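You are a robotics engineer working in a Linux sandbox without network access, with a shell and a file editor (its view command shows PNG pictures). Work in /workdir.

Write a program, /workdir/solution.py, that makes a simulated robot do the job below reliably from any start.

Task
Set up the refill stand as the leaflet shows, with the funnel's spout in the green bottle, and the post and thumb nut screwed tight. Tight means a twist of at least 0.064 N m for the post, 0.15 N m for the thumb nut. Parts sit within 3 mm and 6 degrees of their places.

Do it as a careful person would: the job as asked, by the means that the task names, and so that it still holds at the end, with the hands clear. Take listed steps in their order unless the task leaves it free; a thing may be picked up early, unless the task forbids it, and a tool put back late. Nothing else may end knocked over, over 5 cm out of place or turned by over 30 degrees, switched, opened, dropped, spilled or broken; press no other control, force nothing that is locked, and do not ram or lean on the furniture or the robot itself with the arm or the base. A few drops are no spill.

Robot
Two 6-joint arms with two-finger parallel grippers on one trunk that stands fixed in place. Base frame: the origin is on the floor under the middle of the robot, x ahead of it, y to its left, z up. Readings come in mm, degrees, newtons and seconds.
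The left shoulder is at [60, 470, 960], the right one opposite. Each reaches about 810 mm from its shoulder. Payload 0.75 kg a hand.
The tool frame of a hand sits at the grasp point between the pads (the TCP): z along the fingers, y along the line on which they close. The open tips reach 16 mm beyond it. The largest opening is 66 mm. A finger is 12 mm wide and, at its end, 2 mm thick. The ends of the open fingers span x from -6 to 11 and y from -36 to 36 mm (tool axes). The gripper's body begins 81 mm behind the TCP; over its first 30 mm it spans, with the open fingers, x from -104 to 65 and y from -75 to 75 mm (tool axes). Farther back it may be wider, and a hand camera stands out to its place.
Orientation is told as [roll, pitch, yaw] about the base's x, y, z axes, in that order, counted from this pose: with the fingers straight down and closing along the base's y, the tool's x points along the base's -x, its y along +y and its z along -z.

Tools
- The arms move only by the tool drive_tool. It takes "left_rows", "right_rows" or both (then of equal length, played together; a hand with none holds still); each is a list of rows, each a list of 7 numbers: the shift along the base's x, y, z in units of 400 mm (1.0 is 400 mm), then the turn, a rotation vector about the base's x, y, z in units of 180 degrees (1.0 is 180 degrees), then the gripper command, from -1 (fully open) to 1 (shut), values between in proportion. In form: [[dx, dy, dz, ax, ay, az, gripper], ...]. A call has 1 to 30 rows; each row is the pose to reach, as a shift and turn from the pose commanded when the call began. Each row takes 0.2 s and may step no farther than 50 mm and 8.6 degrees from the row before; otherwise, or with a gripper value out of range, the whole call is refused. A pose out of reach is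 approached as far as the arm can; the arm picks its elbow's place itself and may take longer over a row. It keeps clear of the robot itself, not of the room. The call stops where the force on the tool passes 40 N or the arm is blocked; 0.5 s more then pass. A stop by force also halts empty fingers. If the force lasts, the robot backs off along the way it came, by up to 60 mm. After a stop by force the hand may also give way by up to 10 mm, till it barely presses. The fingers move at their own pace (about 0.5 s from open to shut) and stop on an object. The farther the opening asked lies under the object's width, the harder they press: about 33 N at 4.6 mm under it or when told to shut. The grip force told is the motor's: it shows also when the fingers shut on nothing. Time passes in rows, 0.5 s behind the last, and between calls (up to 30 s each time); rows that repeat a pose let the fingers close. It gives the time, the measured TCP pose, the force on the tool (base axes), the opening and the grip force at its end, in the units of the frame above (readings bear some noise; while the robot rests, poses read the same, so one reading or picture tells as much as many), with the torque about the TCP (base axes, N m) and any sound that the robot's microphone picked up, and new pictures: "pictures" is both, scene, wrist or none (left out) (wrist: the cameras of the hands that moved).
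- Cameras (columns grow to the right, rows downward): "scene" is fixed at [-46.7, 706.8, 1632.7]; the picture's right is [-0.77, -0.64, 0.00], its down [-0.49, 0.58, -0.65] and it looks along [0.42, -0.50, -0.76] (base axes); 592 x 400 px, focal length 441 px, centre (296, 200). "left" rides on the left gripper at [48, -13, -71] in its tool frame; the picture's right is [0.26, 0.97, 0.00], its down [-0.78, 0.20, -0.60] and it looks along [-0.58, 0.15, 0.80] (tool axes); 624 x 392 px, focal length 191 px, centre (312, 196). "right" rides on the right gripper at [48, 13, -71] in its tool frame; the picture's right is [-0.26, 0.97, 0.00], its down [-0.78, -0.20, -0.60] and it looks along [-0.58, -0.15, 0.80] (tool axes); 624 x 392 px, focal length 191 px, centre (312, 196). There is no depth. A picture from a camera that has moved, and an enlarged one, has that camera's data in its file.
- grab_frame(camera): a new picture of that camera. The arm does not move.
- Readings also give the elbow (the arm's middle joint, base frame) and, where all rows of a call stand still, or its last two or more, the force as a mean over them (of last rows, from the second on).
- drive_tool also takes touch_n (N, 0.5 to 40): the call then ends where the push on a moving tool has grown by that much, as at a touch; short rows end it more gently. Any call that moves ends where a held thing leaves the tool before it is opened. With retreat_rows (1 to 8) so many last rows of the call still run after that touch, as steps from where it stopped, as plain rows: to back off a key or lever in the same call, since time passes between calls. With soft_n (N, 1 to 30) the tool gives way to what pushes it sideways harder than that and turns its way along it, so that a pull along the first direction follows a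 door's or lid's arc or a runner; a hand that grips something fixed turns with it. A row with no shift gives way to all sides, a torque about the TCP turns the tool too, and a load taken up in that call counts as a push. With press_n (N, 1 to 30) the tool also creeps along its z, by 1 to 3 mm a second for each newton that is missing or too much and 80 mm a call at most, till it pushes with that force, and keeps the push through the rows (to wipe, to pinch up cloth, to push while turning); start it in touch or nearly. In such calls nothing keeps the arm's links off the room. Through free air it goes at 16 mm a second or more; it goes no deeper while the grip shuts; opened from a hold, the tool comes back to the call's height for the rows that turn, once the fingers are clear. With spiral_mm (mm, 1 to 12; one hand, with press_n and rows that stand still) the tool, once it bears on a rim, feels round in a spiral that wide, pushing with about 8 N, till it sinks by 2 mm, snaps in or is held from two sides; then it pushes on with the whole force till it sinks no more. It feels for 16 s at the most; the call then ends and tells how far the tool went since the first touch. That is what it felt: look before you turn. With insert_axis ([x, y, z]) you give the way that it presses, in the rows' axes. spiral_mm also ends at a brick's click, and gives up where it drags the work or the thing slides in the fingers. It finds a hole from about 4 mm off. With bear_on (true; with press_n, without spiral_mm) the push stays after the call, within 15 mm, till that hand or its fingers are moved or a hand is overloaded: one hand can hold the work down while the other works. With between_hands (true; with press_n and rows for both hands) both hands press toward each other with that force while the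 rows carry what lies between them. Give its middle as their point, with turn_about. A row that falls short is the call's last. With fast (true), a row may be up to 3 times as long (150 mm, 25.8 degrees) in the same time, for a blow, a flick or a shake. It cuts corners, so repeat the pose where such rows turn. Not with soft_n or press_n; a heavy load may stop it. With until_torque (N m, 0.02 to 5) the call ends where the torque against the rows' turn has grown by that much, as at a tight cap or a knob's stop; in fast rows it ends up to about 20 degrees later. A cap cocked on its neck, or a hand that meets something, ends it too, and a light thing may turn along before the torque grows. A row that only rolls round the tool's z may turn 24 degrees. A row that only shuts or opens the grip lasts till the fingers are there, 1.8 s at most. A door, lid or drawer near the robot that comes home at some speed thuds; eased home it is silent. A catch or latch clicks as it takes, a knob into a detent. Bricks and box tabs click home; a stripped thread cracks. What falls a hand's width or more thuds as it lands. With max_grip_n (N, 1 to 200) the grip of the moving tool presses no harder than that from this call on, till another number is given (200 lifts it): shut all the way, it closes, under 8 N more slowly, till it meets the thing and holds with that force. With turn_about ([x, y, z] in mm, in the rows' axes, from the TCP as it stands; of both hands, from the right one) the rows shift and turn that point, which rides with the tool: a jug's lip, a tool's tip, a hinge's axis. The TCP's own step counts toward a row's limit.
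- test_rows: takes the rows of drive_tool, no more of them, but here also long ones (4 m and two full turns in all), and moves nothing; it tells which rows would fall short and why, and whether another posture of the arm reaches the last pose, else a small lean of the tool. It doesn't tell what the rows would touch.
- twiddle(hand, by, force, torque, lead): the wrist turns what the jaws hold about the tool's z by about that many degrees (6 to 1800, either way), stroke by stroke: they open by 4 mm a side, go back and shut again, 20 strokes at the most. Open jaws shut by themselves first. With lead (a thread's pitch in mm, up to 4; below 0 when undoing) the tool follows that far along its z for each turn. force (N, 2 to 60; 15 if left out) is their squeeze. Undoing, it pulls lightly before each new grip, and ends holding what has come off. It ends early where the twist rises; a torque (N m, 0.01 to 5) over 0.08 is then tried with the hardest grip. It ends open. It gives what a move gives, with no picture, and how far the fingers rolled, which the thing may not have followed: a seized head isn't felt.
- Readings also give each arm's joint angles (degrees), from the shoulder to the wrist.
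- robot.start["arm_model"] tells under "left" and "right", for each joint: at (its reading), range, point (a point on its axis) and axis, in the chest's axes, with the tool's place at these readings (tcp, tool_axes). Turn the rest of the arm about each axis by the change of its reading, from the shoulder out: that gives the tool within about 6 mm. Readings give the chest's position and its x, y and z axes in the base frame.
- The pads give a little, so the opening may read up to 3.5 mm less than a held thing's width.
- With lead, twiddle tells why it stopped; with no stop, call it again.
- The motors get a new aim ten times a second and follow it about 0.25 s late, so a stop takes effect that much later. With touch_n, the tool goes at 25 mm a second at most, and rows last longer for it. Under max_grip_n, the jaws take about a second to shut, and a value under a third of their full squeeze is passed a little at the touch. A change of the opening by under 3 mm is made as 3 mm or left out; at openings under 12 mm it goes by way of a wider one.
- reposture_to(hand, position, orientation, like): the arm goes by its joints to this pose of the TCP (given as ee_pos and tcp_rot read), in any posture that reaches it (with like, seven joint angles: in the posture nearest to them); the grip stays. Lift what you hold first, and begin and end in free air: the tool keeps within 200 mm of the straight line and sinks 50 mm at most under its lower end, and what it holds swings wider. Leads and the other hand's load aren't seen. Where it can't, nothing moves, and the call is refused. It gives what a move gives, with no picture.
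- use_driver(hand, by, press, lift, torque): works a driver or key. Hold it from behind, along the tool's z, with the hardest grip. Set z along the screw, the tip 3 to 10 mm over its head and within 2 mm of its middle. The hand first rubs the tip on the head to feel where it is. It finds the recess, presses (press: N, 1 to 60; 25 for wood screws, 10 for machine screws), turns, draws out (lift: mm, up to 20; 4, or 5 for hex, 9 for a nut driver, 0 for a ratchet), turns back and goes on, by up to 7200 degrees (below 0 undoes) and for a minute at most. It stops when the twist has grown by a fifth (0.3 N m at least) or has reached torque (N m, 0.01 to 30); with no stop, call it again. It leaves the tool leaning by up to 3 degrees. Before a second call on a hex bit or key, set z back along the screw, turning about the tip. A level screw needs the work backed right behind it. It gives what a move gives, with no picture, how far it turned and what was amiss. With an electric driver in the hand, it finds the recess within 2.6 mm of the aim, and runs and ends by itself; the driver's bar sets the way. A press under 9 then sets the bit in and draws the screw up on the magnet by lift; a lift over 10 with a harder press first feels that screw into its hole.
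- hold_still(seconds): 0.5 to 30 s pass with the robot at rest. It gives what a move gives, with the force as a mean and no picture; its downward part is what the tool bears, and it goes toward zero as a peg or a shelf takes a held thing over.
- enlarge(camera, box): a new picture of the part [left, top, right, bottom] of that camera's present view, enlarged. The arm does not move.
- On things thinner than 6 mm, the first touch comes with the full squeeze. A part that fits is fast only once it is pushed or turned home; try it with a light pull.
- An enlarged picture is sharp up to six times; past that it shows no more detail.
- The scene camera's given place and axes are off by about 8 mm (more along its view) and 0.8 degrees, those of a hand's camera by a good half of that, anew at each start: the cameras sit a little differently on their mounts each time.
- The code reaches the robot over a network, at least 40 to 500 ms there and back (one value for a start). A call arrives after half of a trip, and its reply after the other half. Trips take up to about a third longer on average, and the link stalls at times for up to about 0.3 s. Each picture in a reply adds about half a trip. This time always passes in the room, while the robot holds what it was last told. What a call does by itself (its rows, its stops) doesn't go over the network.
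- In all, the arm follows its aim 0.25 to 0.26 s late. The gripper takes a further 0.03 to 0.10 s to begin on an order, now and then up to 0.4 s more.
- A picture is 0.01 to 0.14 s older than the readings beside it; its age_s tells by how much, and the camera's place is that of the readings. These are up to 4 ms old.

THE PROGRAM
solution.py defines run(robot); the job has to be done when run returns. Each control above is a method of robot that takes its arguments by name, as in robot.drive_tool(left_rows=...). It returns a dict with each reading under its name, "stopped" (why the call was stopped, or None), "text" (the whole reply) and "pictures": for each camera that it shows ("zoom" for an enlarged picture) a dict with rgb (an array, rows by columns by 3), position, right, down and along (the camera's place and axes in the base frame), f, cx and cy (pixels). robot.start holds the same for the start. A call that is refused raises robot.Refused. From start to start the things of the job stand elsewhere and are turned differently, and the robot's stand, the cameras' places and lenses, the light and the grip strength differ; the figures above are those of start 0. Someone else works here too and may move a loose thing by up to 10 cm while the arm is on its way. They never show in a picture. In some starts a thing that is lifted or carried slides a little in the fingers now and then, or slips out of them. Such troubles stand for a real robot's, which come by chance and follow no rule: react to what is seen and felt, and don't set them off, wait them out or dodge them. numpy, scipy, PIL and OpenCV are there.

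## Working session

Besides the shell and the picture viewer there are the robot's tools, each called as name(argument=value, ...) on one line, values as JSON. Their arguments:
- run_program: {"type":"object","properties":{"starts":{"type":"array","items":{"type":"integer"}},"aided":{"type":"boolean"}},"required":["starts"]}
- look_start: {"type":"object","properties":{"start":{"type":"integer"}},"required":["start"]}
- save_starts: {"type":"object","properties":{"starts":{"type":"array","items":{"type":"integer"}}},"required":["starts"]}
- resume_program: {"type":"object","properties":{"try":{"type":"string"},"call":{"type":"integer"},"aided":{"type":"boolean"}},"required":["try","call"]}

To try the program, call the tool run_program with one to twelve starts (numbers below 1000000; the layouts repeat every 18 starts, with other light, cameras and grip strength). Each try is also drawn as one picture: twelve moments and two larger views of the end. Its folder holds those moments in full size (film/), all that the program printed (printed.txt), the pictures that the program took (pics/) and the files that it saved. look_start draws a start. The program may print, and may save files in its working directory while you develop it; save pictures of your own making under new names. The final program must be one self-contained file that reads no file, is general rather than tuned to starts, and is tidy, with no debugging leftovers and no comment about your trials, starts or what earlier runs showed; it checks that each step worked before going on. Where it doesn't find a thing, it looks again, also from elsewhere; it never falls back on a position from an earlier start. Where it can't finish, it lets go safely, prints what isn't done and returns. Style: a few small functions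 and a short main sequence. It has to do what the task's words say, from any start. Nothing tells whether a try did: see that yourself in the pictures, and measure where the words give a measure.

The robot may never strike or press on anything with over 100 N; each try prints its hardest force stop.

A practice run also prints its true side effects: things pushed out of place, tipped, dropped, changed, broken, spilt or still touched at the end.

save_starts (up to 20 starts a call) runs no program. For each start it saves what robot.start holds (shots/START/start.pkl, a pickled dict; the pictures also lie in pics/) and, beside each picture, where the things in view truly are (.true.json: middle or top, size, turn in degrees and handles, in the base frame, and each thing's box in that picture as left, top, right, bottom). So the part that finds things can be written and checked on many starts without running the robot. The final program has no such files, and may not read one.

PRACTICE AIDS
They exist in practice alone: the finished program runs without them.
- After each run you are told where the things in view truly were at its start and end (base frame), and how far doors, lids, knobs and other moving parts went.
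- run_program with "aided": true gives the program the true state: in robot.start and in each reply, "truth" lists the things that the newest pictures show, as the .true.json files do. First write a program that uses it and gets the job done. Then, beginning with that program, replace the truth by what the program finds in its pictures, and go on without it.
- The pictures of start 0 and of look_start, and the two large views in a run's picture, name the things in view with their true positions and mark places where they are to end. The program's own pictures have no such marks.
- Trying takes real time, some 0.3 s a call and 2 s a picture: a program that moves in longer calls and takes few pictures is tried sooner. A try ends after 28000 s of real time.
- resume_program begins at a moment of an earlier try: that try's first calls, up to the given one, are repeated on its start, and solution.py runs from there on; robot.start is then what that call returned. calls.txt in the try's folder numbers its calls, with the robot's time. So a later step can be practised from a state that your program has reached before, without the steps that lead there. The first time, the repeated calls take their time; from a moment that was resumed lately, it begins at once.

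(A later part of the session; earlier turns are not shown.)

```bash
cd /workdir; cat src/g_plan.py src/g_push.py
```

```text
# ---------------------------------------------------------------- planning grasps and ways

# For each part: the heights at which it may be held, each with its width there.
GRIPS = {'post': [(131, 12), (103, 12), (50, 12)], 'sleeve': [(106, 22), (85, 22), (40, 22)], 'cup': [(18, 58), (6, 58)],
         'bottle': [(68, 38), (52, 38), (22, 38)], 'ring arm': [(21, 28), (25, 28), (9, 28)], 'thumb nut': [(10.5, 28), (4, 28)],
         'funnel': [(78, 58), (41, 29.6)], 'strainer': [(19, 58), (4, 52)], 'lid': [(22.5, 18), (2, 46.6)]}
LEANS = 0, 10, -10, 20, -20, 30, -30, 45, -45, 60, -60, 75, -75, 90, -90
AZIMUTHS = range(0, 360, 15)
HULLS = [ConvexHull(h).equations for h in FINGER + PALM]
BEYOND = np.vstack([grid((-180, 180), (150, 300), 12) + z * UP for z in (20, 50, 80)])
PLATFORM = grid((100, 180), (-700, 700), 20) + 836 * UP
SWEEP = surface([lathe((25, 150), (42, 184), (62, 196), (66, 230), (82, 244), (117, 259), (117, 312), (55, 315),
                       (55, 400))], 12)


def hand_hulls(gap):
    return [(hull + [0, gap / 2, 0]) * [1, side, 1] for hull in FINGER for side in (-1, 1)] + PALM


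def hand_skin(T, gap):
    """Points all over a hand."""
    return apply(T, np.vstack([np.linspace(a, b, int(norm(b - a) / 14) + 2)
                               for hull in hand_hulls(gap) for a, b in itertools.combinations(hull, 2)]))


def hand_room(T, gap, points):
    """How clear a hand is of these points; its body is given a wider berth than its fingers."""
    p, room = apply(inv(T), points), 99
    p = p[(p[:, 2] < 45) & (np.abs(p[:, 1]) < 105) & (p[:, 0] < 95) & (p[:, 0] > -180)]
    p[:, 1] = np.abs(p[:, 1])
    for k, planes in enumerate(HULLS):
        offset, berth = (gap / 2, 0) if k < len(FINGER) else (0, 4)
        outside = planes[:, :3] @ p.T + (planes[:, 3] - planes[:, 1] * offset)[:, None]
        room = min(room, outside.max(0).min(initial=99) - berth)
    return room


class Scene:
    """What a hand has to keep clear of, as points; the things named are left out."""

    def __init__(self, belief, *without, extra=()):
        self.world = {n: T for n, T in belief.world().items() if n not in without}
        skins = [apply(T, SKIN[n]) for n, T in self.world.items()]
        points = np.vstack([apply(self.world['post board'], BEYOND), PLATFORM, *skins, *extra])
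        self.points = points[points[:, 2] > TABLE + BOARD + 2]
        self.tree = cKDTree(self.points)
        self.boards = [(inv(self.world[b]), SHAPES[b][0][1][1, :2]) for b in BOARDS]

    def above_floor(self, points):
        over = sum((np.abs(apply(T, points)[:, :2]) < half + 4).all(1) for T, half in self.boards)
        return (points[:, 2] - TABLE - BOARD * over).min()

    def hand(self, T, gap):
        hulls = [apply(T, hull) for hull in hand_hulls(gap)]
        clear = min(self.above_floor(np.vstack(hulls[:4])) + 2, self.above_floor(np.vstack(hulls[4:])) - 6)
        return clear if clear < 0 else min(clear, hand_room(T, gap, self.points))

    def thing(self, name, T):
        points = apply(T, SKIN[name][::2])
        return min(self.tree.query(points, distance_upper_bound=40)[0].min() - 2, self.above_floor(points))


def opening(width):
    return min(66, width + 22)


def hold(height, width, azimuth, tilt):
    """The tool's pose in the frame of a part that it holds at this height; a thin part is held by the very tips."""
    R = aim(azimuth, tilt)
    return pose(height * UP - R @ [2.5, 0, max(8, 19 - width / 2)], R)


def backed(T, distance):
    return shift(T, -distance * T[:3, 2])


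def strain(belief, side, poses):
    """How awkward these poses are for an arm; infinite if one is out of its reach."""
    room = min(leeway(belief.motors_for(side, T)) for T in poses)
    return np.inf if room < 0 else max(0, 14 - room) ** 2 / 30


def stance(belief, sides, scene, tool, lift, gap, grace=0):
    """For each arm, what it costs to come to this pose with the fingers open and to rise from it by lift."""
    if tool[2, 2] > 0.2:
        return np.full(len(sides), np.inf)
    poses = [tool, backed(tool, 50), shift(tool, lift * UP), backed(tool, 20)]
    reach, clear = np.array([strain(belief, side, poses[:3]) for side in sides]), 99
    for T in poses if reach.min() < np.inf else []:
        clear = min(clear, scene.hand(T, gap) + grace)
        if clear < 1.5:
            return reach + np.inf
    return reach + 30 / clear


def rise(belief, name, T):
    """How far a part is lifted from a pose to get it clear."""
    scene = Scene(belief, name)
    return 15 + next((h for h in range(15, 200, 10) if scene.thing(name, shift(T, h * UP)) > 6), 15)


Plan = collections.namedtuple('Plan', 'cost side grasp width giver meeting', defaults=[None] * 5)


def grasp_costs(belief, name, T, grips, leans, lift=None):
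    """For each lean and grip: its own cost, its width, its grasps all round, and what each costs each arm at T."""
    scene, lift = Scene(belief, name, extra=[apply(T, SKIN[name])]), lift or rise(belief, name, T)
    for tilt, (k, (height, width)) in itertools.product(leans, enumerate(grips)):
        grasps = [hold(height, width, azimuth, tilt) for azimuth in AZIMUTHS]
        costs = np.array([stance(belief, SIDES, scene, T @ G, lift, opening(width)) for G in grasps])
        yield abs(tilt) / 12 + 2 * k + 2 * (tilt < 0), width, grasps, costs


def seat_costs(belief, name, seat):
    """The same in a seat, into which a round part goes at any turn."""
    for own, width, grasps, costs in grasp_costs(belief, name, seat.pose(belief), GRIPS[name][:-1], LEANS, seat.drop + 15):
        yield own, width, grasps, costs if name == 'ring arm' else np.tile(costs.min(0), (len(costs), 1))


def plan_move(belief, name, start, seat):
    """The easiest way for one hand to take a part from start and lower it into a seat; or None."""
    best, picks = Plan(np.inf), grasp_costs(belief, name, start, GRIPS[name][:-1], LEANS)
    for (own, width, grasps, place), pick in zip(seat_costs(belief, name, seat), picks):
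        cost = own + pick[3] + place
        a, s = np.unravel_index(cost.argmin(), cost.shape)
        best = min(best, Plan(cost.min(), SIDES[s], grasps[a], width), key=lambda plan: plan.cost)
        if own > best.cost:
            break
    return best if best.side else None


def plan_meeting(belief, name, giver, taker):
    """What it costs the hands to meet in the air on a part with these grasps, and the giver's pose there."""
    scene, best, across = Scene(belief, name), (np.inf, None), -np.sign(SHOULDER[giver.side][1])
    for place, azimuth, tilt, roll in itertools.product([(310, 0, 1020), (350, 0, 1130)], (60, 90, 120), (30, 60, 90),
                                                        range(0, 360, 30)):
        give = pose(place, aim(across * azimuth, tilt) @ rz(roll))
        take = give @ inv(giver.grasp) @ taker.grasp
        if (give[1, 2] - take[1, 2]) * across > 1:
            cost = sum(strain(belief, p.side, [T, backed(T, 55)]) for p, T in ((giver, give), (taker, take)))
            if cost < best[0] and min(scene.hand(T, 66) for T in (give, take)) > 15:
                best = cost, give
    return best


def plan_relay(belief, name, start, seat):
    """A way for one hand to take a part from start and pass it to the other, which lowers it into a seat; or None."""
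    def plans(options, k):
        return [Plan(own * k + costs[a, s], SIDES[s], grasps[a], width)
                for own, width, grasps, costs in options for a, s in zip(*np.nonzero(costs < np.inf))]

    givers = plans(grasp_costs(belief, name, start, GRIPS[name], range(-165, 181, 15)), 0)
    takers, pairs = plans(seat_costs(belief, name, seat), 1), []
    for giver in sorted(givers, key=lambda p: p.cost - 8 * p.grasp[2, 2])[:40:2]:
        skin = np.vstack([hand_skin(giver.grasp, gap) for gap in (giver.width, opening(giver.width))])
        for taker in takers:
            facing = giver.grasp[:3, 2] @ taker.grasp[:3, 2]
            if taker.side != giver.side and facing < 0.1:
                pairs.append((giver.cost + taker.cost + 8 * facing, giver, taker, skin))
    found = []
    for cost, giver, taker, skin in sorted(pairs, key=lambda pair: pair[0]):
        if len(found) < 12 and all(hand_room(backed(taker.grasp, back), gap, skin) > 7
                                   for back, gap in ((0, taker.width), (0, opening(taker.width)), (25, 66))):
            extra, meeting = plan_meeting(belief, name, giver, taker)
            found.append(taker._replace(cost=cost + extra, giver=giver, meeting=meeting))
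    return min((plan for plan in found if plan.cost < np.inf), key=lambda plan: plan.cost, default=None)


def plan_place(arm, seat):
    """The easiest pose of the tool, in the seat's frame, that has the held part in the seat; or None."""
    belief, name = arm.belief, arm.held
    goal, grasp = seat.pose(belief), inv(belief[name]) @ arm.tool
    scene = Scene(belief, name, extra=[apply(goal, SKIN[name])])
    options = [pose(R=rz(a)) @ grasp for a in ([0] if name == 'ring arm' else range(0, 360, 5))]
    costs = [stance(belief, [arm.side], scene, goal @ G, seat.drop + 15, opening(arm.gap), 3)[0] for G in options]
    note('place', min(costs))
    return options[int(np.argmin(costs))] if min(costs) < np.inf else None


def plan_steady(belief, side):
    """The easiest pose, in the ring arm's frame, for holding the ring while the other hand turns the thumb nut."""
    scene = Scene(belief, extra=[apply(belief['post'], SWEEP)])
    options = [shift(hold(5, 46, a, tilt), [RECESS - STUD, 0, 0]) for a in AZIMUTHS for tilt in (-45, -55, -65, 75, 90)]
    costs = [stance(belief, [side], scene, belief['ring arm'] @ G, 0, 66)[0] + 3 * abs(G[0, 1]) for G in options]
    note('steady', min(costs))
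    if min(costs) == np.inf:
        raise Trouble('the ring cannot be held')
    return options[int(np.argmin(costs))]


def plan_twist(belief, side, name):
    """The pose, in a threaded part's frame, in which the last joint is on its axis and in the middle of its range."""
    options = [pose((GRIPS[name][0][0] + 8.5) * UP, aim(a)) for a in AZIMUTHS]
    return min(options, key=lambda G: abs(belief.motors_for(side, belief[name] @ G)[5]))


def plan_views(belief, side, place):
    """Poses from which a hand's camera sees a place from up to three sides."""
    scene, poses = Scene(belief), []
    for azimuth in bearing(place - SHOULDER[side]) + np.array([-40, 0, 40]):
        for distance, tilt in itertools.product((260, 330, 400), (-15, -35, 5)):
            R = aim(azimuth, tilt)
            T = pose(place - R @ (distance * ry(-47)[:, 2] + belief.mount[side][:3, 3]), R)
            if strain(belief, side, [T]) < 3 and scene.hand(T, 66) > 25 and T[2, 3] > TABLE + 150:
                poses.append(T)
                break
    return poses


def joint_steps(a, b):
    n = int(np.abs((b - a) / [4, 4, 4, 7, 7, 8]).max()) + 1
    return [a + (b - a) * (i + 1) / n for i in range(n)]


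def plan_way(arm, T, extra=()):
    """Motor angles that take the hand, and what it holds, well clear of everything to T."""
    belief, side = arm.belief, arm.side
    other = hand_skin(belief[OTHER[side]], 50)
    scene, goal = Scene(belief, arm.held, extra=[other, *extra]), belief.motors_for(side, T)
    errors, carried = belief.x[belief.slot[side]], arm.held and inv(arm.tool) @ belief[arm.held]

    def clear(q):
        tool = true_tool(side, q, errors)[0]
        return min(scene.hand(tool, arm.gap), scene.thing(arm.held, tool @ carried) if arm.held else 99)

    def raised(T, height, inward):
        toward = (SHOULDER[side] - T[:3, 3]) * [1, 1, 0]
        return belief.motors_for(side, shift(T, height * UP + inward * toward / norm(toward)))

    wanted, best = min(22, clear(arm.q) - 1, clear(goal) - 1), (-np.inf, None)
    halfway = true_tool(side, (arm.q + goal) / 2, errors)[0]
    top = max(arm.tool[2, 3], T[2, 3])
    routes = [[]]
    for height, inward in itertools.product((0, 35, 70, 110, 160, 220), (0, 50, 120)):
        ends = [raised(P, top + height - P[2, 3], inward) for P in (arm.tool, halfway, T)]
        routes += [ends[:1], ends[1:2], ends[2:], ends[::2], ends]
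    for via in routes:
        if all(leeway(q) > -3 for q in via):
            stops = [arm.q, *via, goal]
            path, least = [q for a, b in zip(stops, stops[1:]) for q in joint_steps(a, b)], np.inf
            for q in path:
                least = min(least, clear(q))
                if least <= best[0]:
                    break
            best = max(best, (least, path), key=lambda b: b[0])
            if least >= wanted:
                break
    if best[0] < min(wanted, 4):
        raise Trouble('no clear way for the %s hand' % side)
    return best[1]


# ---------------------------------------------------------------- planning where the foot is pushed

# Places on the foot's sides, each with its inward direction; the lengths of a push; how hard the foot is to turn.
FLANKS = np.array([[(x, 50 * s, 0), (0, -s, 0)] for x in (-66, -30, 0, 30, 66) for s in (-1, 1)]
                 + [[(85 * s, y, 0), (-s, 0, 0)] for y in (-30, 0, 30) for s in (-1, 1)], float)
LENGTHS = np.array([12, 24, 36, 50, 65])
GYRATION = 80.
STANDOFF = 9
SHUT_FINGERS = [(-2, 8.5), (-2, 2), [16]], [(-5.5, 10.5), (-6.4, 6.4), [6]]


def pushed(place, direction, length):
    """The foot's pose, in its own frame, after a finger has pushed a place on its side this far."""
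    R = np.eye(3)
    for _ in range(4):
        R = rz(np.degrees(length / 4 * np.cross(R @ place, direction)[2] / (GYRATION ** 2 + place @ place))) @ R
    return pose(place + direction * length - R @ place, R)


PUSHED = np.array([[pushed(*side, length) for length in LENGTHS] for side in FLANKS])


def foot_gaps(feet, points):
    """How far the foot, in each of these poses, is from each of the points as seen from above."""
    local = (points[:, :2] - feet[..., None, :2, 3]) @ feet[..., :2, :2]
    out = np.abs(local) - SHAPES['foot'][0][1][1, :2]
    return norm(np.maximum(out, 0), axis=-1) + np.minimum(out.max(-1), 0)


def awkwardness(feet, margin=0):
    """How far the foot is from where the right hand can screw and the left hand can serve the recess and the ring."""
    stud, recess = (feet[..., :2, 3] + x * feet[..., :2, 0] for x in (STUD, RECESS))
    yaw = np.degrees(np.arctan2(feet[..., 1, 0], feet[..., 0, 0]))
    excess = [1.5 * (np.abs(wrap(yaw - 112)) - 75), norm(stud - SHOULDER['right'][:2], axis=-1) - 530,
              norm(recess - SHOULDER['left'][:2], axis=-1) - 675, 245 - recess[..., 0]]
    return np.maximum(np.array(excess) + margin, 0).sum(0)


def shadow(belief, names):
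    """Points that cover these things as seen from above."""
    points = np.vstack([apply(belief[n], SKIN[n]) for n in names if n in belief] + [np.full((1, 3), 1e4)])
    return np.unique((points * [1, 1, 0] / 6).round(), axis=0) * 6


def loose_parts(belief):
    return [name for name in GRIPS if name in belief and belief.anchor[name][0] is None]


def push_series(belief, barred=()):
    """A short series of pushes, each a (side, length), that gets the foot as near to a handy place as may be."""
    foot, loose, boards = belief['foot'], shadow(belief, [*loose_parts(belief), 'leaflet']), shadow(belief, BOARDS)
    front = min(boards[:, 0].min() - 30, shadow(belief, ['foot'])[:, 0].min() - 12)
    walls = np.vstack([loose, boards, grid((front, front), (-400, 300), 12)])
    crowd, room = cKDTree(loose[:, :2]), min(10, foot_gaps(foot, walls).min() - 1)
    beam, best = [(foot, [])], (2 * awkwardness(foot) + 60 * (awkwardness(foot) > 0), [])
    for depth in range(1, 11):
        options, cells = [], {}
        for T, series in beam if best[0] > 10 * depth else []:
            feet, finger = T @ PUSHED, apply(T, FLANKS[:, 0] - 14 * FLANKS[:, 1])[:, :2]
            gaps = foot_gaps(feet, walls[foot_gaps(T, walls) < 90]).min(-1, initial=99)
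            reach = np.min([norm(finger - s[:2], axis=1) for s in SHOULDER.values()], axis=0)
            usable = (crowd.query(finger)[0] > 16) & (reach < 660) & (finger[:, 0] > 205)
            usable[list(barred) if depth == 1 else []] = False
            cost = 2 * awkwardness(feet, 10) + 60 * (awkwardness(feet) > 0) + 0.6 * np.maximum(0, 22 - gaps) + 10 * depth
            allowed = np.nonzero((np.minimum.accumulate(gaps, axis=1) > room) & usable[:, None])
            options += [(cost[k, n], feet[k, n], series + [(k, LENGTHS[n])]) for k, n in zip(*allowed)]
        for cost, T, series in sorted(options, key=lambda o: o[0]):
            if len(cells) < 30:
                cells.setdefault((*(T[:2, 3] // 18), bearing(T[:, 0]) // 7), (T, series))
                best = min(best, (cost, series))
        beam = list(cells.values())
    return best[1]


def plan_push(belief, place, direction, length):
    """The easiest pose of a hand, in the foot's frame, from which it pushes this place with shut fingers; or None."""
    foot, best = belief['foot'], Plan(np.inf)
    now, later = Scene(belief, 'foot'), Scene(belief, 'foot', *(set(GRIPS) - set(loose_parts(belief))))
    for tilt, azimuth in itertools.product((0, 12, -12, 25, -25, 38), AZIMUTHS):
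        R = aim(azimuth, tilt)
        end, shank = (np.array(list(itertools.product(*span))) @ R.T for span in SHUT_FINGERS)
        wedge = max(0, (shank @ direction).max() - (end @ direction).max())
        tip = place - direction * (STANDOFF + (end @ direction).max() + wedge) - R[:, 2] * 16 * (1 - np.abs(direction))
        start = pose([tip[0], tip[1], 7 - end[:, 2].min()], R)
        cost = abs(tilt) / 8 + 1.2 * wedge + 3 * max(0, R[:, 0] @ direction)
        for scene, way in (now, 0), (later, (STANDOFF + length) / 2), (later, STANDOFF + length):
            if np.min(cost) < best.cost:
                cost = cost + stance(belief, SIDES, scene, foot @ shift(start, way * direction), 50, 0) / 3
        if np.min(cost) < best.cost:
            best = Plan(cost.min(), SIDES[cost.argmin()], start, 0)
    return best if best.side else None
```

```bash
cd /workdir; cat src/a_kin.py src/b_shapes.py src/d_belief.py
```

```text
"""Sets up the refill stand. Lengths are in mm, angles in degrees, poses are 4 x 4 matrices."""
import collections
import contextlib
import itertools

import cv2
import numpy as np
from scipy.optimize import least_squares
from scipy.spatial import ConvexHull, cKDTree
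from scipy.spatial.transform import Rotation as Rot

norm = np.linalg.norm


def note(*words):
    pass


class Trouble(Exception):
    """A step did not work out; tells why, and which thing should be looked for anew."""

    def __init__(self, why, about=None):
        super().__init__(why)
        self.about = about


# ---------------------------------------------------------------- poses and the arms' kinematics

UP = np.array([0., 0., 1.])
DOWN = np.diag([-1., 1., -1.])
SHOULDER = {'left': np.array([60., 470., 960.]), 'right': np.array([60., -470., 960.])}
SIDES, OTHER = ('left', 'right'), {'left': 'right', 'right': 'left'}
UPPER, BEND, FORE, HAND = 305.85, 11.23, 300., 199.8
Q_MIN = np.array([-170, -95, 30, -165, 16, -165.])
Q_MAX = np.array([170, 65, 165, 165, 120, 165.])
STIFFNESS = np.array([1.15, 4, 3, 1.1, 1.5, .2])  # N m a degree


def turn(vector):
    return Rot.from_rotvec(vector, degrees=True).as_matrix()


def rz(a):
    c, s = np.cos(np.radians(a)), np.sin(np.radians(a))
    return np.array([[c, -s, 0], [s, c, 0], [0, 0, 1]])


def ry(a):
    c, s = np.cos(np.radians(a)), np.sin(np.radians(a))
    return np.array([[c, 0, s], [0, 1, 0], [-s, 0, c]])


def pose(p=(0, 0, 0), R=np.eye(3)):
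    T = np.eye(4)
    T[:3, :3], T[:3, 3] = R, p
    return T


def inv(T):
    return pose(-T[:3, :3].T @ T[:3, 3], T[:3, :3].T)


def apply(T, points):
    return np.asarray(points) @ T[:3, :3].T + T[:3, 3]


def shift(T, d):
    return pose(T[:3, 3] + d, T[:3, :3])


def nudge(T, d):
    return pose(T[:3, 3] + d[:3], turn(d[3:]) @ T[:3, :3])


def between(A, B):
    return np.r_[B[:3, 3] - A[:3, 3], Rot.from_matrix(B[:3, :3] @ A[:3, :3].T).as_rotvec(degrees=True)]


def carry(J, lever):
    """The motions J (six rows) as they are felt at the end of a lever."""
    return np.vstack([J[:3] + np.radians(np.cross(J[3:].T, lever)).T, J[3:]])


def bearing(v):
    return np.degrees(np.arctan2(v[1], v[0]))


def angle(a, b):
    return np.degrees(np.arccos(np.clip(a @ b / norm(a) / norm(b), -1, 1)))


def swing(a, b):
    """The least turn that takes direction a to b."""
    axis = np.cross(a, b)
    return turn(axis / (norm(axis) + 1e-12) * angle(a, b))


def wrap(a):
    return (a + 180) % 360 - 180


def aim(azimuth, tilt=0):
    """A tool that points down, its fingers swung by tilt toward azimuth and its camera on the other side."""
    return rz(azimuth) @ ry(180 - tilt)


def links(side, q):
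    """The elbow's and the wrist's places, the tool's pose and the joints' axes."""
    base = rz(q[0])
    elbow = SHOULDER[side] + base @ ry(q[1] + BEND)[:, 2] * UPPER
    fore = base @ ry(q[1] + q[2])
    wrist = elbow + fore[:, 2] * FORE
    rolled = fore @ rz(q[3])
    R = rolled @ ry(q[4]) @ rz(q[5])
    axes = np.array([UP, base[:, 1], base[:, 1], fore[:, 2], rolled[:, 1], R[:, 2]])
    return elbow, wrist, pose(wrist + R[:, 2] * HAND, R), axes


def forward(side, q):
    return links(side, q)[2]


def jacobian(side, q):
    """The tool's motion per degree of each joint, and the share of the arm's weight that each joint bears."""
    elbow, wrist, T, axes = links(side, q)
    pivots = np.array([SHOULDER[side], SHOULDER[side], elbow, wrist, wrist, wrist])
    masses = np.array([(SHOULDER[side] + elbow) / 2, (elbow + wrist) / 2, wrist + T[:3, 2] * 80])
    levers = np.array([(masses[k:] - p).sum(0) for k, p in zip((0, 0, 1, 2, 2, 2), pivots)])
    load = (np.cross(UP, levers) * axes).sum(1) / 600
    return np.hstack([np.radians(np.cross(axes, T[:3, 3] - pivots)), axes]).T, load


def bending(side, q, direction):
    """For each newton pushed in this direction: how far the soft joints give, and the tool with them."""
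    J = jacobian(side, q)[0][:3]
    bend = np.degrees(J.T @ direction) / 1000 / STIFFNESS
    return bend, direction @ J @ bend


def inverse(side, T):
    """The joint angles for a tool pose; out of reach, those of the stretched arm."""
    w = T[:3, 3] - T[:3, 2] * HAND - SHOULDER[side]
    c = np.clip((w @ w - UPPER ** 2 - FORE ** 2) / (2 * UPPER * FORE), -1, 1)
    bend = np.arccos(c)
    lean = np.arctan2(np.hypot(w[0], w[1]), w[2]) - np.arctan2(FORE * np.sin(bend), UPPER + FORE * c)
    q = np.degrees([np.arctan2(w[1], w[0]), lean, bend]) + [0, -BEND, BEND]
    M = (rz(q[0]) @ ry(q[1] + q[2])).T @ T[:3, :3]
    wrist = np.arctan2(M[1, 2], M[0, 2]), np.arccos(np.clip(M[2, 2], -1, 1)), np.arctan2(M[2, 1], -M[2, 0])
    return np.r_[q, np.degrees(wrist)]


def leeway(q):
    """How far the joint nearest to the end of its useful range is from it."""
    return min((q - Q_MIN).min(), (Q_MAX - q).min())


# ---------------------------------------------------------------- the shapes of the things and of the hand

TABLE, BOARD = 750., 6.
STUD, RECESS = -50., 28.


def lathe(*profile, x=0., y=0.):
    """A body of revolution; the profile is a run of (radius, height)."""
    return 'lathe', np.array([x, y, 0.]), np.array(profile, float)


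def box(x0, x1, y0, y1, z0, z1, bevel=0.5):
    return 'box', np.array([[x0, y0, z0], [x1, y1, z1]], float), bevel


SHAPES = {
    'post board': [box(-95, 95, -105, 105, 0, 6, 2.4),
                   lathe((12, 6), (10.4, 6), (10.4, 50.4), (7.4, 50.8), (7.4, 6), x=-45, y=65)],
    'funnel board': [box(-105, 105, -105, 105, 0, 6, 2.4),
                     lathe((22, 6), (20.2, 6), (20.2, 61.3), (15.4, 61.3), (15.4, 6), x=55, y=60)],
    'leaflet': [box(0, 1.5, -210, 210, 0, 297)],
    'foot': [box(-85, 85, -50, 50, 0, 16, 1.8),
             lathe((6, 16.5), (3.9, 16.5), (3.9, 29.3), (3, 30.3), (0, 30.3), x=STUD),
             lathe((40, 16), (31.3, 16), (29.8, 14.5), (29.8, 10), (0, 10), x=RECESS)],
    'post': [lathe((0, 0), (6, 0), (6, 143.4), (5.4, 144), (4, 144), (4, 165), (3, 166), (0, 166))],
    'sleeve': [lathe((6.5, 0), (11, 0), (11, 117.4), (10.4, 118), (7.5, 118), (6.5, 117), (6.5, 0))],
    'cup': [lathe((0, 0), (28, 0), (29, 1), (29, 23.3), (28.3, 24), (20.9, 24), (19.6, 22.7), (19.6, 4), (0, 4))],
    'bottle': [lathe((0, 0), (17, 0), (19, 2), (19, 78.5), (18.6, 79.9), (9.7, 80.2), (9.7, 92), (7.9, 91.7),
                     (7.9, 70), (0, 70))],
    'ring arm': [lathe((6.4, 0), (13.3, 0), (14, 0.7), (14, 29.4), (13.4, 30), (6.4, 29.5), (6.4, 0)),
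                 lathe((15.5, 0), (23, 0), (23, 10), (15.5, 10), (15.5, 0), x=RECESS - STUD),
                 box(12, 57, -8, 8, 0, 11.3)],
    'thumb nut': [lathe((4.3, 0), (14, 0), (14, 13.2), (13.2, 14), (5.1, 14), (4.3, 13.2), (4.3, 0))],
    'funnel': [lathe((0, 0), (3.8, 0), (4.6, 22), (14.8, 38), (14.8, 46), (16.8, 46), (29, 70), (29, 84),
                     (26.6, 83.5), (26.6, 70.3), (13, 48), (0, 30))],
    'strainer': [lathe((0, 0), (25, 0), (26.1, 1.1), (26.1, 9.5), (29, 9.5), (29, 21), (25, 21), (23.9, 19.9),
                       (23.9, 2), (22, 2), (22, 1), (0, 1))],
    'lid': [lathe((0, 0), (23.3, 0), (23.3, 7.4), (29, 7.4), (29, 9.4), (28.6, 9.8), (6.7, 9.8), (6.7, 17.2), (9, 17.2),
                  (9, 27), (8, 28), (0, 28))],
}
BOARDS = 'post board', 'funnel board'

FINGER_EDGES = np.array([[(-1.6, -0.07, 16), (-23, 5.85, -45)], [(-1.6, -0.07, 16), (8.4, 0, 16.1)],
                         [(8.15, 2.03, 16), (14.2, 15.11, -14)]])
FINGER = [np.array([(-2, 0, 16), (8.5, 0, 16), (8.5, 2, 16), (-2, 2, 16), (-23.5, 5.8, -46), (15.5, 17, -18),
                    (17.5, 5, -46), (-17, 5, -70), (17.5, 5, -62)]),
          np.array([(15.5, 16, -16), (17.5, 30, -24), (18.5, 38, -32), (18.5, 39, -42), (18.5, 30, -62),
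                    (17.5, 5, -62), (-17, 5, -70), (-17, 35, -38)])]
PALM = [np.array(list(itertools.product(*span)), float) for span in (
    [(-24, 34), (-76, 76), (-101, -78)], [(-115, 0), (-25, 25), (-140, -93)], [(30, 66), (-26, 26), (-90, -63)],
    [(-40, 40), (-40, 40), (-230, -95)])]


def surface(shape, step):
    """Points all over a shape, about step apart."""
    out = []
    for kind, a, b in shape:
        if kind == 'box':
            out += itertools.product(*(np.linspace(lo, hi, int((hi - lo) / step) + 2) for lo, hi in a.T))
            continue
        for p, q in zip(b, b[1:]):
            for r, z in np.linspace(p, q, int(norm(q - p) / step) + 1, endpoint=False):
                around = np.linspace(0, 2 * np.pi, 4 * int(1.6 * r / step + 1), endpoint=False)
                out += list(a + np.c_[r * np.cos(around), r * np.sin(around), z + 0 * around])
    return np.array(out)


SKIN = {name: surface(shape, 20 if name == 'leaflet' else 8) for name, shape in SHAPES.items()}


# ---------------------------------------------------------------- where the things and the hands truly are

LIKE, SURE = 0.45, 0.62
WANDER = np.array([.6, .6, .6, .13, .13, .13])
ARM_SPREAD = np.r_[1.5, 1.5, 1.5, 3.5, 2, 4, .4, 1.5, 2.5, 2.5, 6, 6, 5, .4, .4, 1.5, WANDER]


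def true_tool(side, motors, errors):
    """The tool's pose at these motor angles, and how it moves with the arm's errors.

    The errors are the joints' offsets, their sag, the base's shift and lean, the hand's length and a local rest."""
    load = jacobian(side, motors)[1]
    q = motors + errors[:6] + load * np.r_[0, errors[6:10], 0]
    J, T = jacobian(side, q)[0], forward(side, q)
    base = carry(np.eye(6)[:, :5], T[:3, 3] - SHOULDER[side])
    B = np.c_[J, (J * load)[:, 1:5], base, np.r_[T[:3, 2], 0, 0, 0], np.eye(6)]
    return nudge(T, B[:, 10:] @ errors[10:]), B


class Belief:
    """A Kalman filter over both arms' errors and the poses of all things; a thing may ride on a hand or a thing."""

    def __init__(self):
        spreads = {**{side: ARM_SPREAD for side in SHOULDER}, **{name: np.ones(6) for name in SHAPES}}
        ends = np.cumsum([len(s) for s in spreads.values()])
        self.slot = {name: np.arange(end - len(s), end) for (name, s), end in zip(spreads.items(), ends)}
        self.x, self.P = np.zeros(ends[-1]), np.diag(np.concatenate(list(spreads.values())) ** 2)
        self.anchor, self.motors, self.mount, self.looked_at = {}, {}, {}, {}

    def __contains__(self, name):
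        return name in SHOULDER or name in self.anchor and self.anchor[name][0] in (None, *SHOULDER, *self.anchor)

    def __getitem__(self, name):
        return self.locate(name)[0]

    def world(self):
        return {name: self[name] for name in self.anchor if name in self}

    def locate(self, name, motors=None):
        """The pose of a thing or a hand, and how it moves with the state."""
        J, k = np.zeros((6, len(self.x))), self.slot[name]
        if name in SHOULDER:
            T, J[:, k] = true_tool(name, self.motors[name] if motors is None else motors, self.x[k])
            return T, J
        if name not in self.anchor:
            raise Trouble('the %s is not found' % name, name)
        parent, local = self.anchor[name]
        base, J = self.locate(parent) if parent else (np.eye(4), J)
        T = base @ nudge(local, self.x[k])
        J = carry(J, T[:3, 3] - base[:3, 3])
        J[:, k] = np.kron(np.eye(2), base[:3, :3])
        return T, J

    def family(self, name):
        """A thing and all that ride on it."""
        return [name] + [n for n, (parent, _) in self.anchor.items() if parent == name]

    def camera(self, pic):
        (T, J), mount = self.locate(pic.side, pic.motors), self.mount[pic.side]
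        return T @ mount, carry(J, T[:3, :3] @ mount[:3, 3])

    def put(self, name, T, spread, parent=None):
        """Starts a thing anew at T; the spread is along and about its parent's axes."""
        k = self.slot[name]
        self.anchor[name] = parent, inv(self[parent]) @ T if parent else T
        self.x[k] = self.P[k] = self.P[:, k] = 0
        self.loosen(name, spread)

    def move(self, name, T):
        """Moves a thing, and what rides on it, without changing how sure its pose is."""
        parent, local = self.anchor[name]
        self.x[self.slot[name]] = between(local, inv(self[parent]) @ T if parent else T)

    def strays(self, name, spread):
        """The six ways in which a thing may stray by this spread; in a hand, it turns about the pads."""
        parent, local = self.anchor.get(name, (None, None))
        return carry(np.diag(spread), local[:3, 3] - 8 * UP if parent in SHOULDER else np.zeros(3))

    def loosen(self, name, spread):
        k, ways = self.slot[name][-6:], self.strays(name, spread)
        self.P[np.ix_(k, k)] += ways @ ways.T

    def state(self):
        return self.x.copy(), self.P.copy(), dict(self.anchor)

    def restore(self, state):
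        self.x, self.P, self.anchor = state[0].copy(), state[1].copy(), dict(state[2])

    def age(self, side):
        """Lets an arm's local error wander by as much as the arm has moved since its last look."""
        k, moved = self.slot[side][-6:], norm(self.motors[side] - self.looked_at.get(side, 0))
        kept = 0.97 * np.exp(-moved / 50)
        self.x[k] *= kept
        self.P[k] *= kept
        self.P[:, k] *= kept
        self.loosen(side, WANDER * np.sqrt(1 - kept ** 2))
        self.looked_at[side] = self.motors[side]

    def motors_for(self, side, T):
        """The motor angles that truly bring the tool to T."""
        errors, q = self.x[self.slot[side]], inverse(side, T)
        B = true_tool(side, q - errors[:6], errors)[1]
        q = inverse(side, nudge(T, -B[:, 10:] @ errors[10:])) - errors[:6]
        return q - jacobian(side, q)[1] * np.r_[0, errors[6:10], 0]


def middle(belief, name):
    return apply(belief[name], SKIN[name].mean(0))


class Trace:
    """A thing's edges in one picture, with the colour steps near each."""

    def __init__(self, belief, pic, name, world, camera):
        self.pic, self.name = pic, name
        self.e, self.normal = visible_edges(pic, camera[0], name, world)
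        if len(self.e):
            self.at, D, self.scale = self.project(belief.locate(name), camera)
            self.doubt = np.sqrt(((D @ belief.P) * D).sum(1).mean()) / self.scale

    def project(self, thing, camera):
        """How far along their normals the edges lie, how that moves with the state, and the pixels per mm."""
        (T, J), (C, Jc) = thing, camera
        P = apply(T, self.e[:, :3])
        local = apply(inv(C), P)
        z, self.uv = local[:, 2:], self.pic.pixels(local)
        d = self.pic.f / z * np.c_[self.normal, -(self.normal * local[:, :2]).sum(1) / z[:, 0]] @ C[:3, :3].T
        D = np.c_[d, np.radians(np.cross(P - T[:3, 3], d))] @ (J - carry(Jc, T[:3, 3] - C[:3, 3]))
        return (self.uv * self.normal).sum(1), D, self.pic.f / np.median(z)

    def gather(self, width):
        offset, self.weight = self.pic.peaks(self.uv, self.normal, int(min(2.5 * width * self.scale, 62)) + 12)
        self.place, self.width = self.at[:, None] + offset, width

    def pull(self, belief, camera, narrowing):
        """The normal equations by which the colour steps pull on the state."""
        at, D, scale = self.project(belief.locate(self.name), camera)
        width, miss = max(0.2, self.width * narrowing) * scale, self.place - at[:, None]
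        w = self.weight * np.exp(-0.5 * (miss / np.hypot(width, 0.7)) ** 2)
        total = w.sum(1) + 1e-9
        self.found = total / (total + 0.15)
        W = self.found * (0.5 + 0.5 * self.e[:, 9]) / (0.25 + 0.25 * width ** 2) / max(1, len(at) / 50)
        return D.T @ (D * W[:, None]), D.T @ (W * (w * miss).sum(1) / total)


def fit(belief, pics, names, widest=16):
    """Updates the belief till the things' edges lie on the pictures'; gives each one's share of outline found."""
    prior, info = belief.x.copy(), np.linalg.inv(belief.P)
    for stage in range(5):
        world, cameras = belief.world(), {p: belief.camera(p) for p in pics}
        traces = [t for t in (Trace(belief, p, n, world, cameras[p]) for p in pics for n in names) if len(t.e) > 5]
        for t in traces:
            t.gather(min(1.3 * t.doubt + 0.3, widest) / 3 ** stage)
        last = all(t.width < 0.5 for t in traces)
        for narrowing in np.geomspace(1, 0.33, 5):
            H, g, cameras = info.copy(), info @ (prior - belief.x), {p: belief.camera(p) for p in pics}
            for t in traces:
                dH, dg = t.pull(belief, cameras[t.pic], narrowing)
                H, g = H + dH, g + dg
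            belief.x += np.linalg.solve(H, g) * (1 if last else 1.3)
        if last:
            break
    belief.P = np.linalg.inv(H)
    found = {n: np.concatenate([t.found[t.e[:, 9] > 0] for t in traces if t.name == n] + [[]]) for n in names}
    return {n: f.mean() for n, f in found.items() if len(f) >= 15}


def observe(belief, pics, names, widest=16):
    """Like fit, but what does not look as it should is left out of the update."""
    before, names = belief.state(), [n for n in names if n in belief]
    scores = fit(belief, pics, names, widest)
    good = [n for n in scores if scores[n] > LIKE]
    if len(good) < len(scores):
        belief.restore(before)
        scores.update(fit(belief, pics, good, widest))
    return scores


def likeness(belief, scores, name, unseen=0):
    """How well a thing and those that ride on it look as they should."""
    shares = [scores[n] for n in belief.family(name) if n in scores]
    return (np.mean(shares) + shares[0]) / 2 if shares else unseen


def search(belief, pics, name, spread):
    """Fits a thing from several starts round its believed pose. Gives the best score and state; changes nothing."""
    start, best, ways = belief.state(), (0, None), belief.strays(name, spread).T[np.greater(spread, 3)]
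    for seed in [np.zeros(6), *ways, *-ways]:
        if best[0] < 0.72:
            belief.loosen(name, spread)
            belief.x[belief.slot[name]] += 1.3 * seed
            score = likeness(belief, fit(belief, pics, belief.family(name), 6), name)
            best = max(best, (score, belief.state()), key=lambda b: b[0])
            belief.restore(start)
    return best
```

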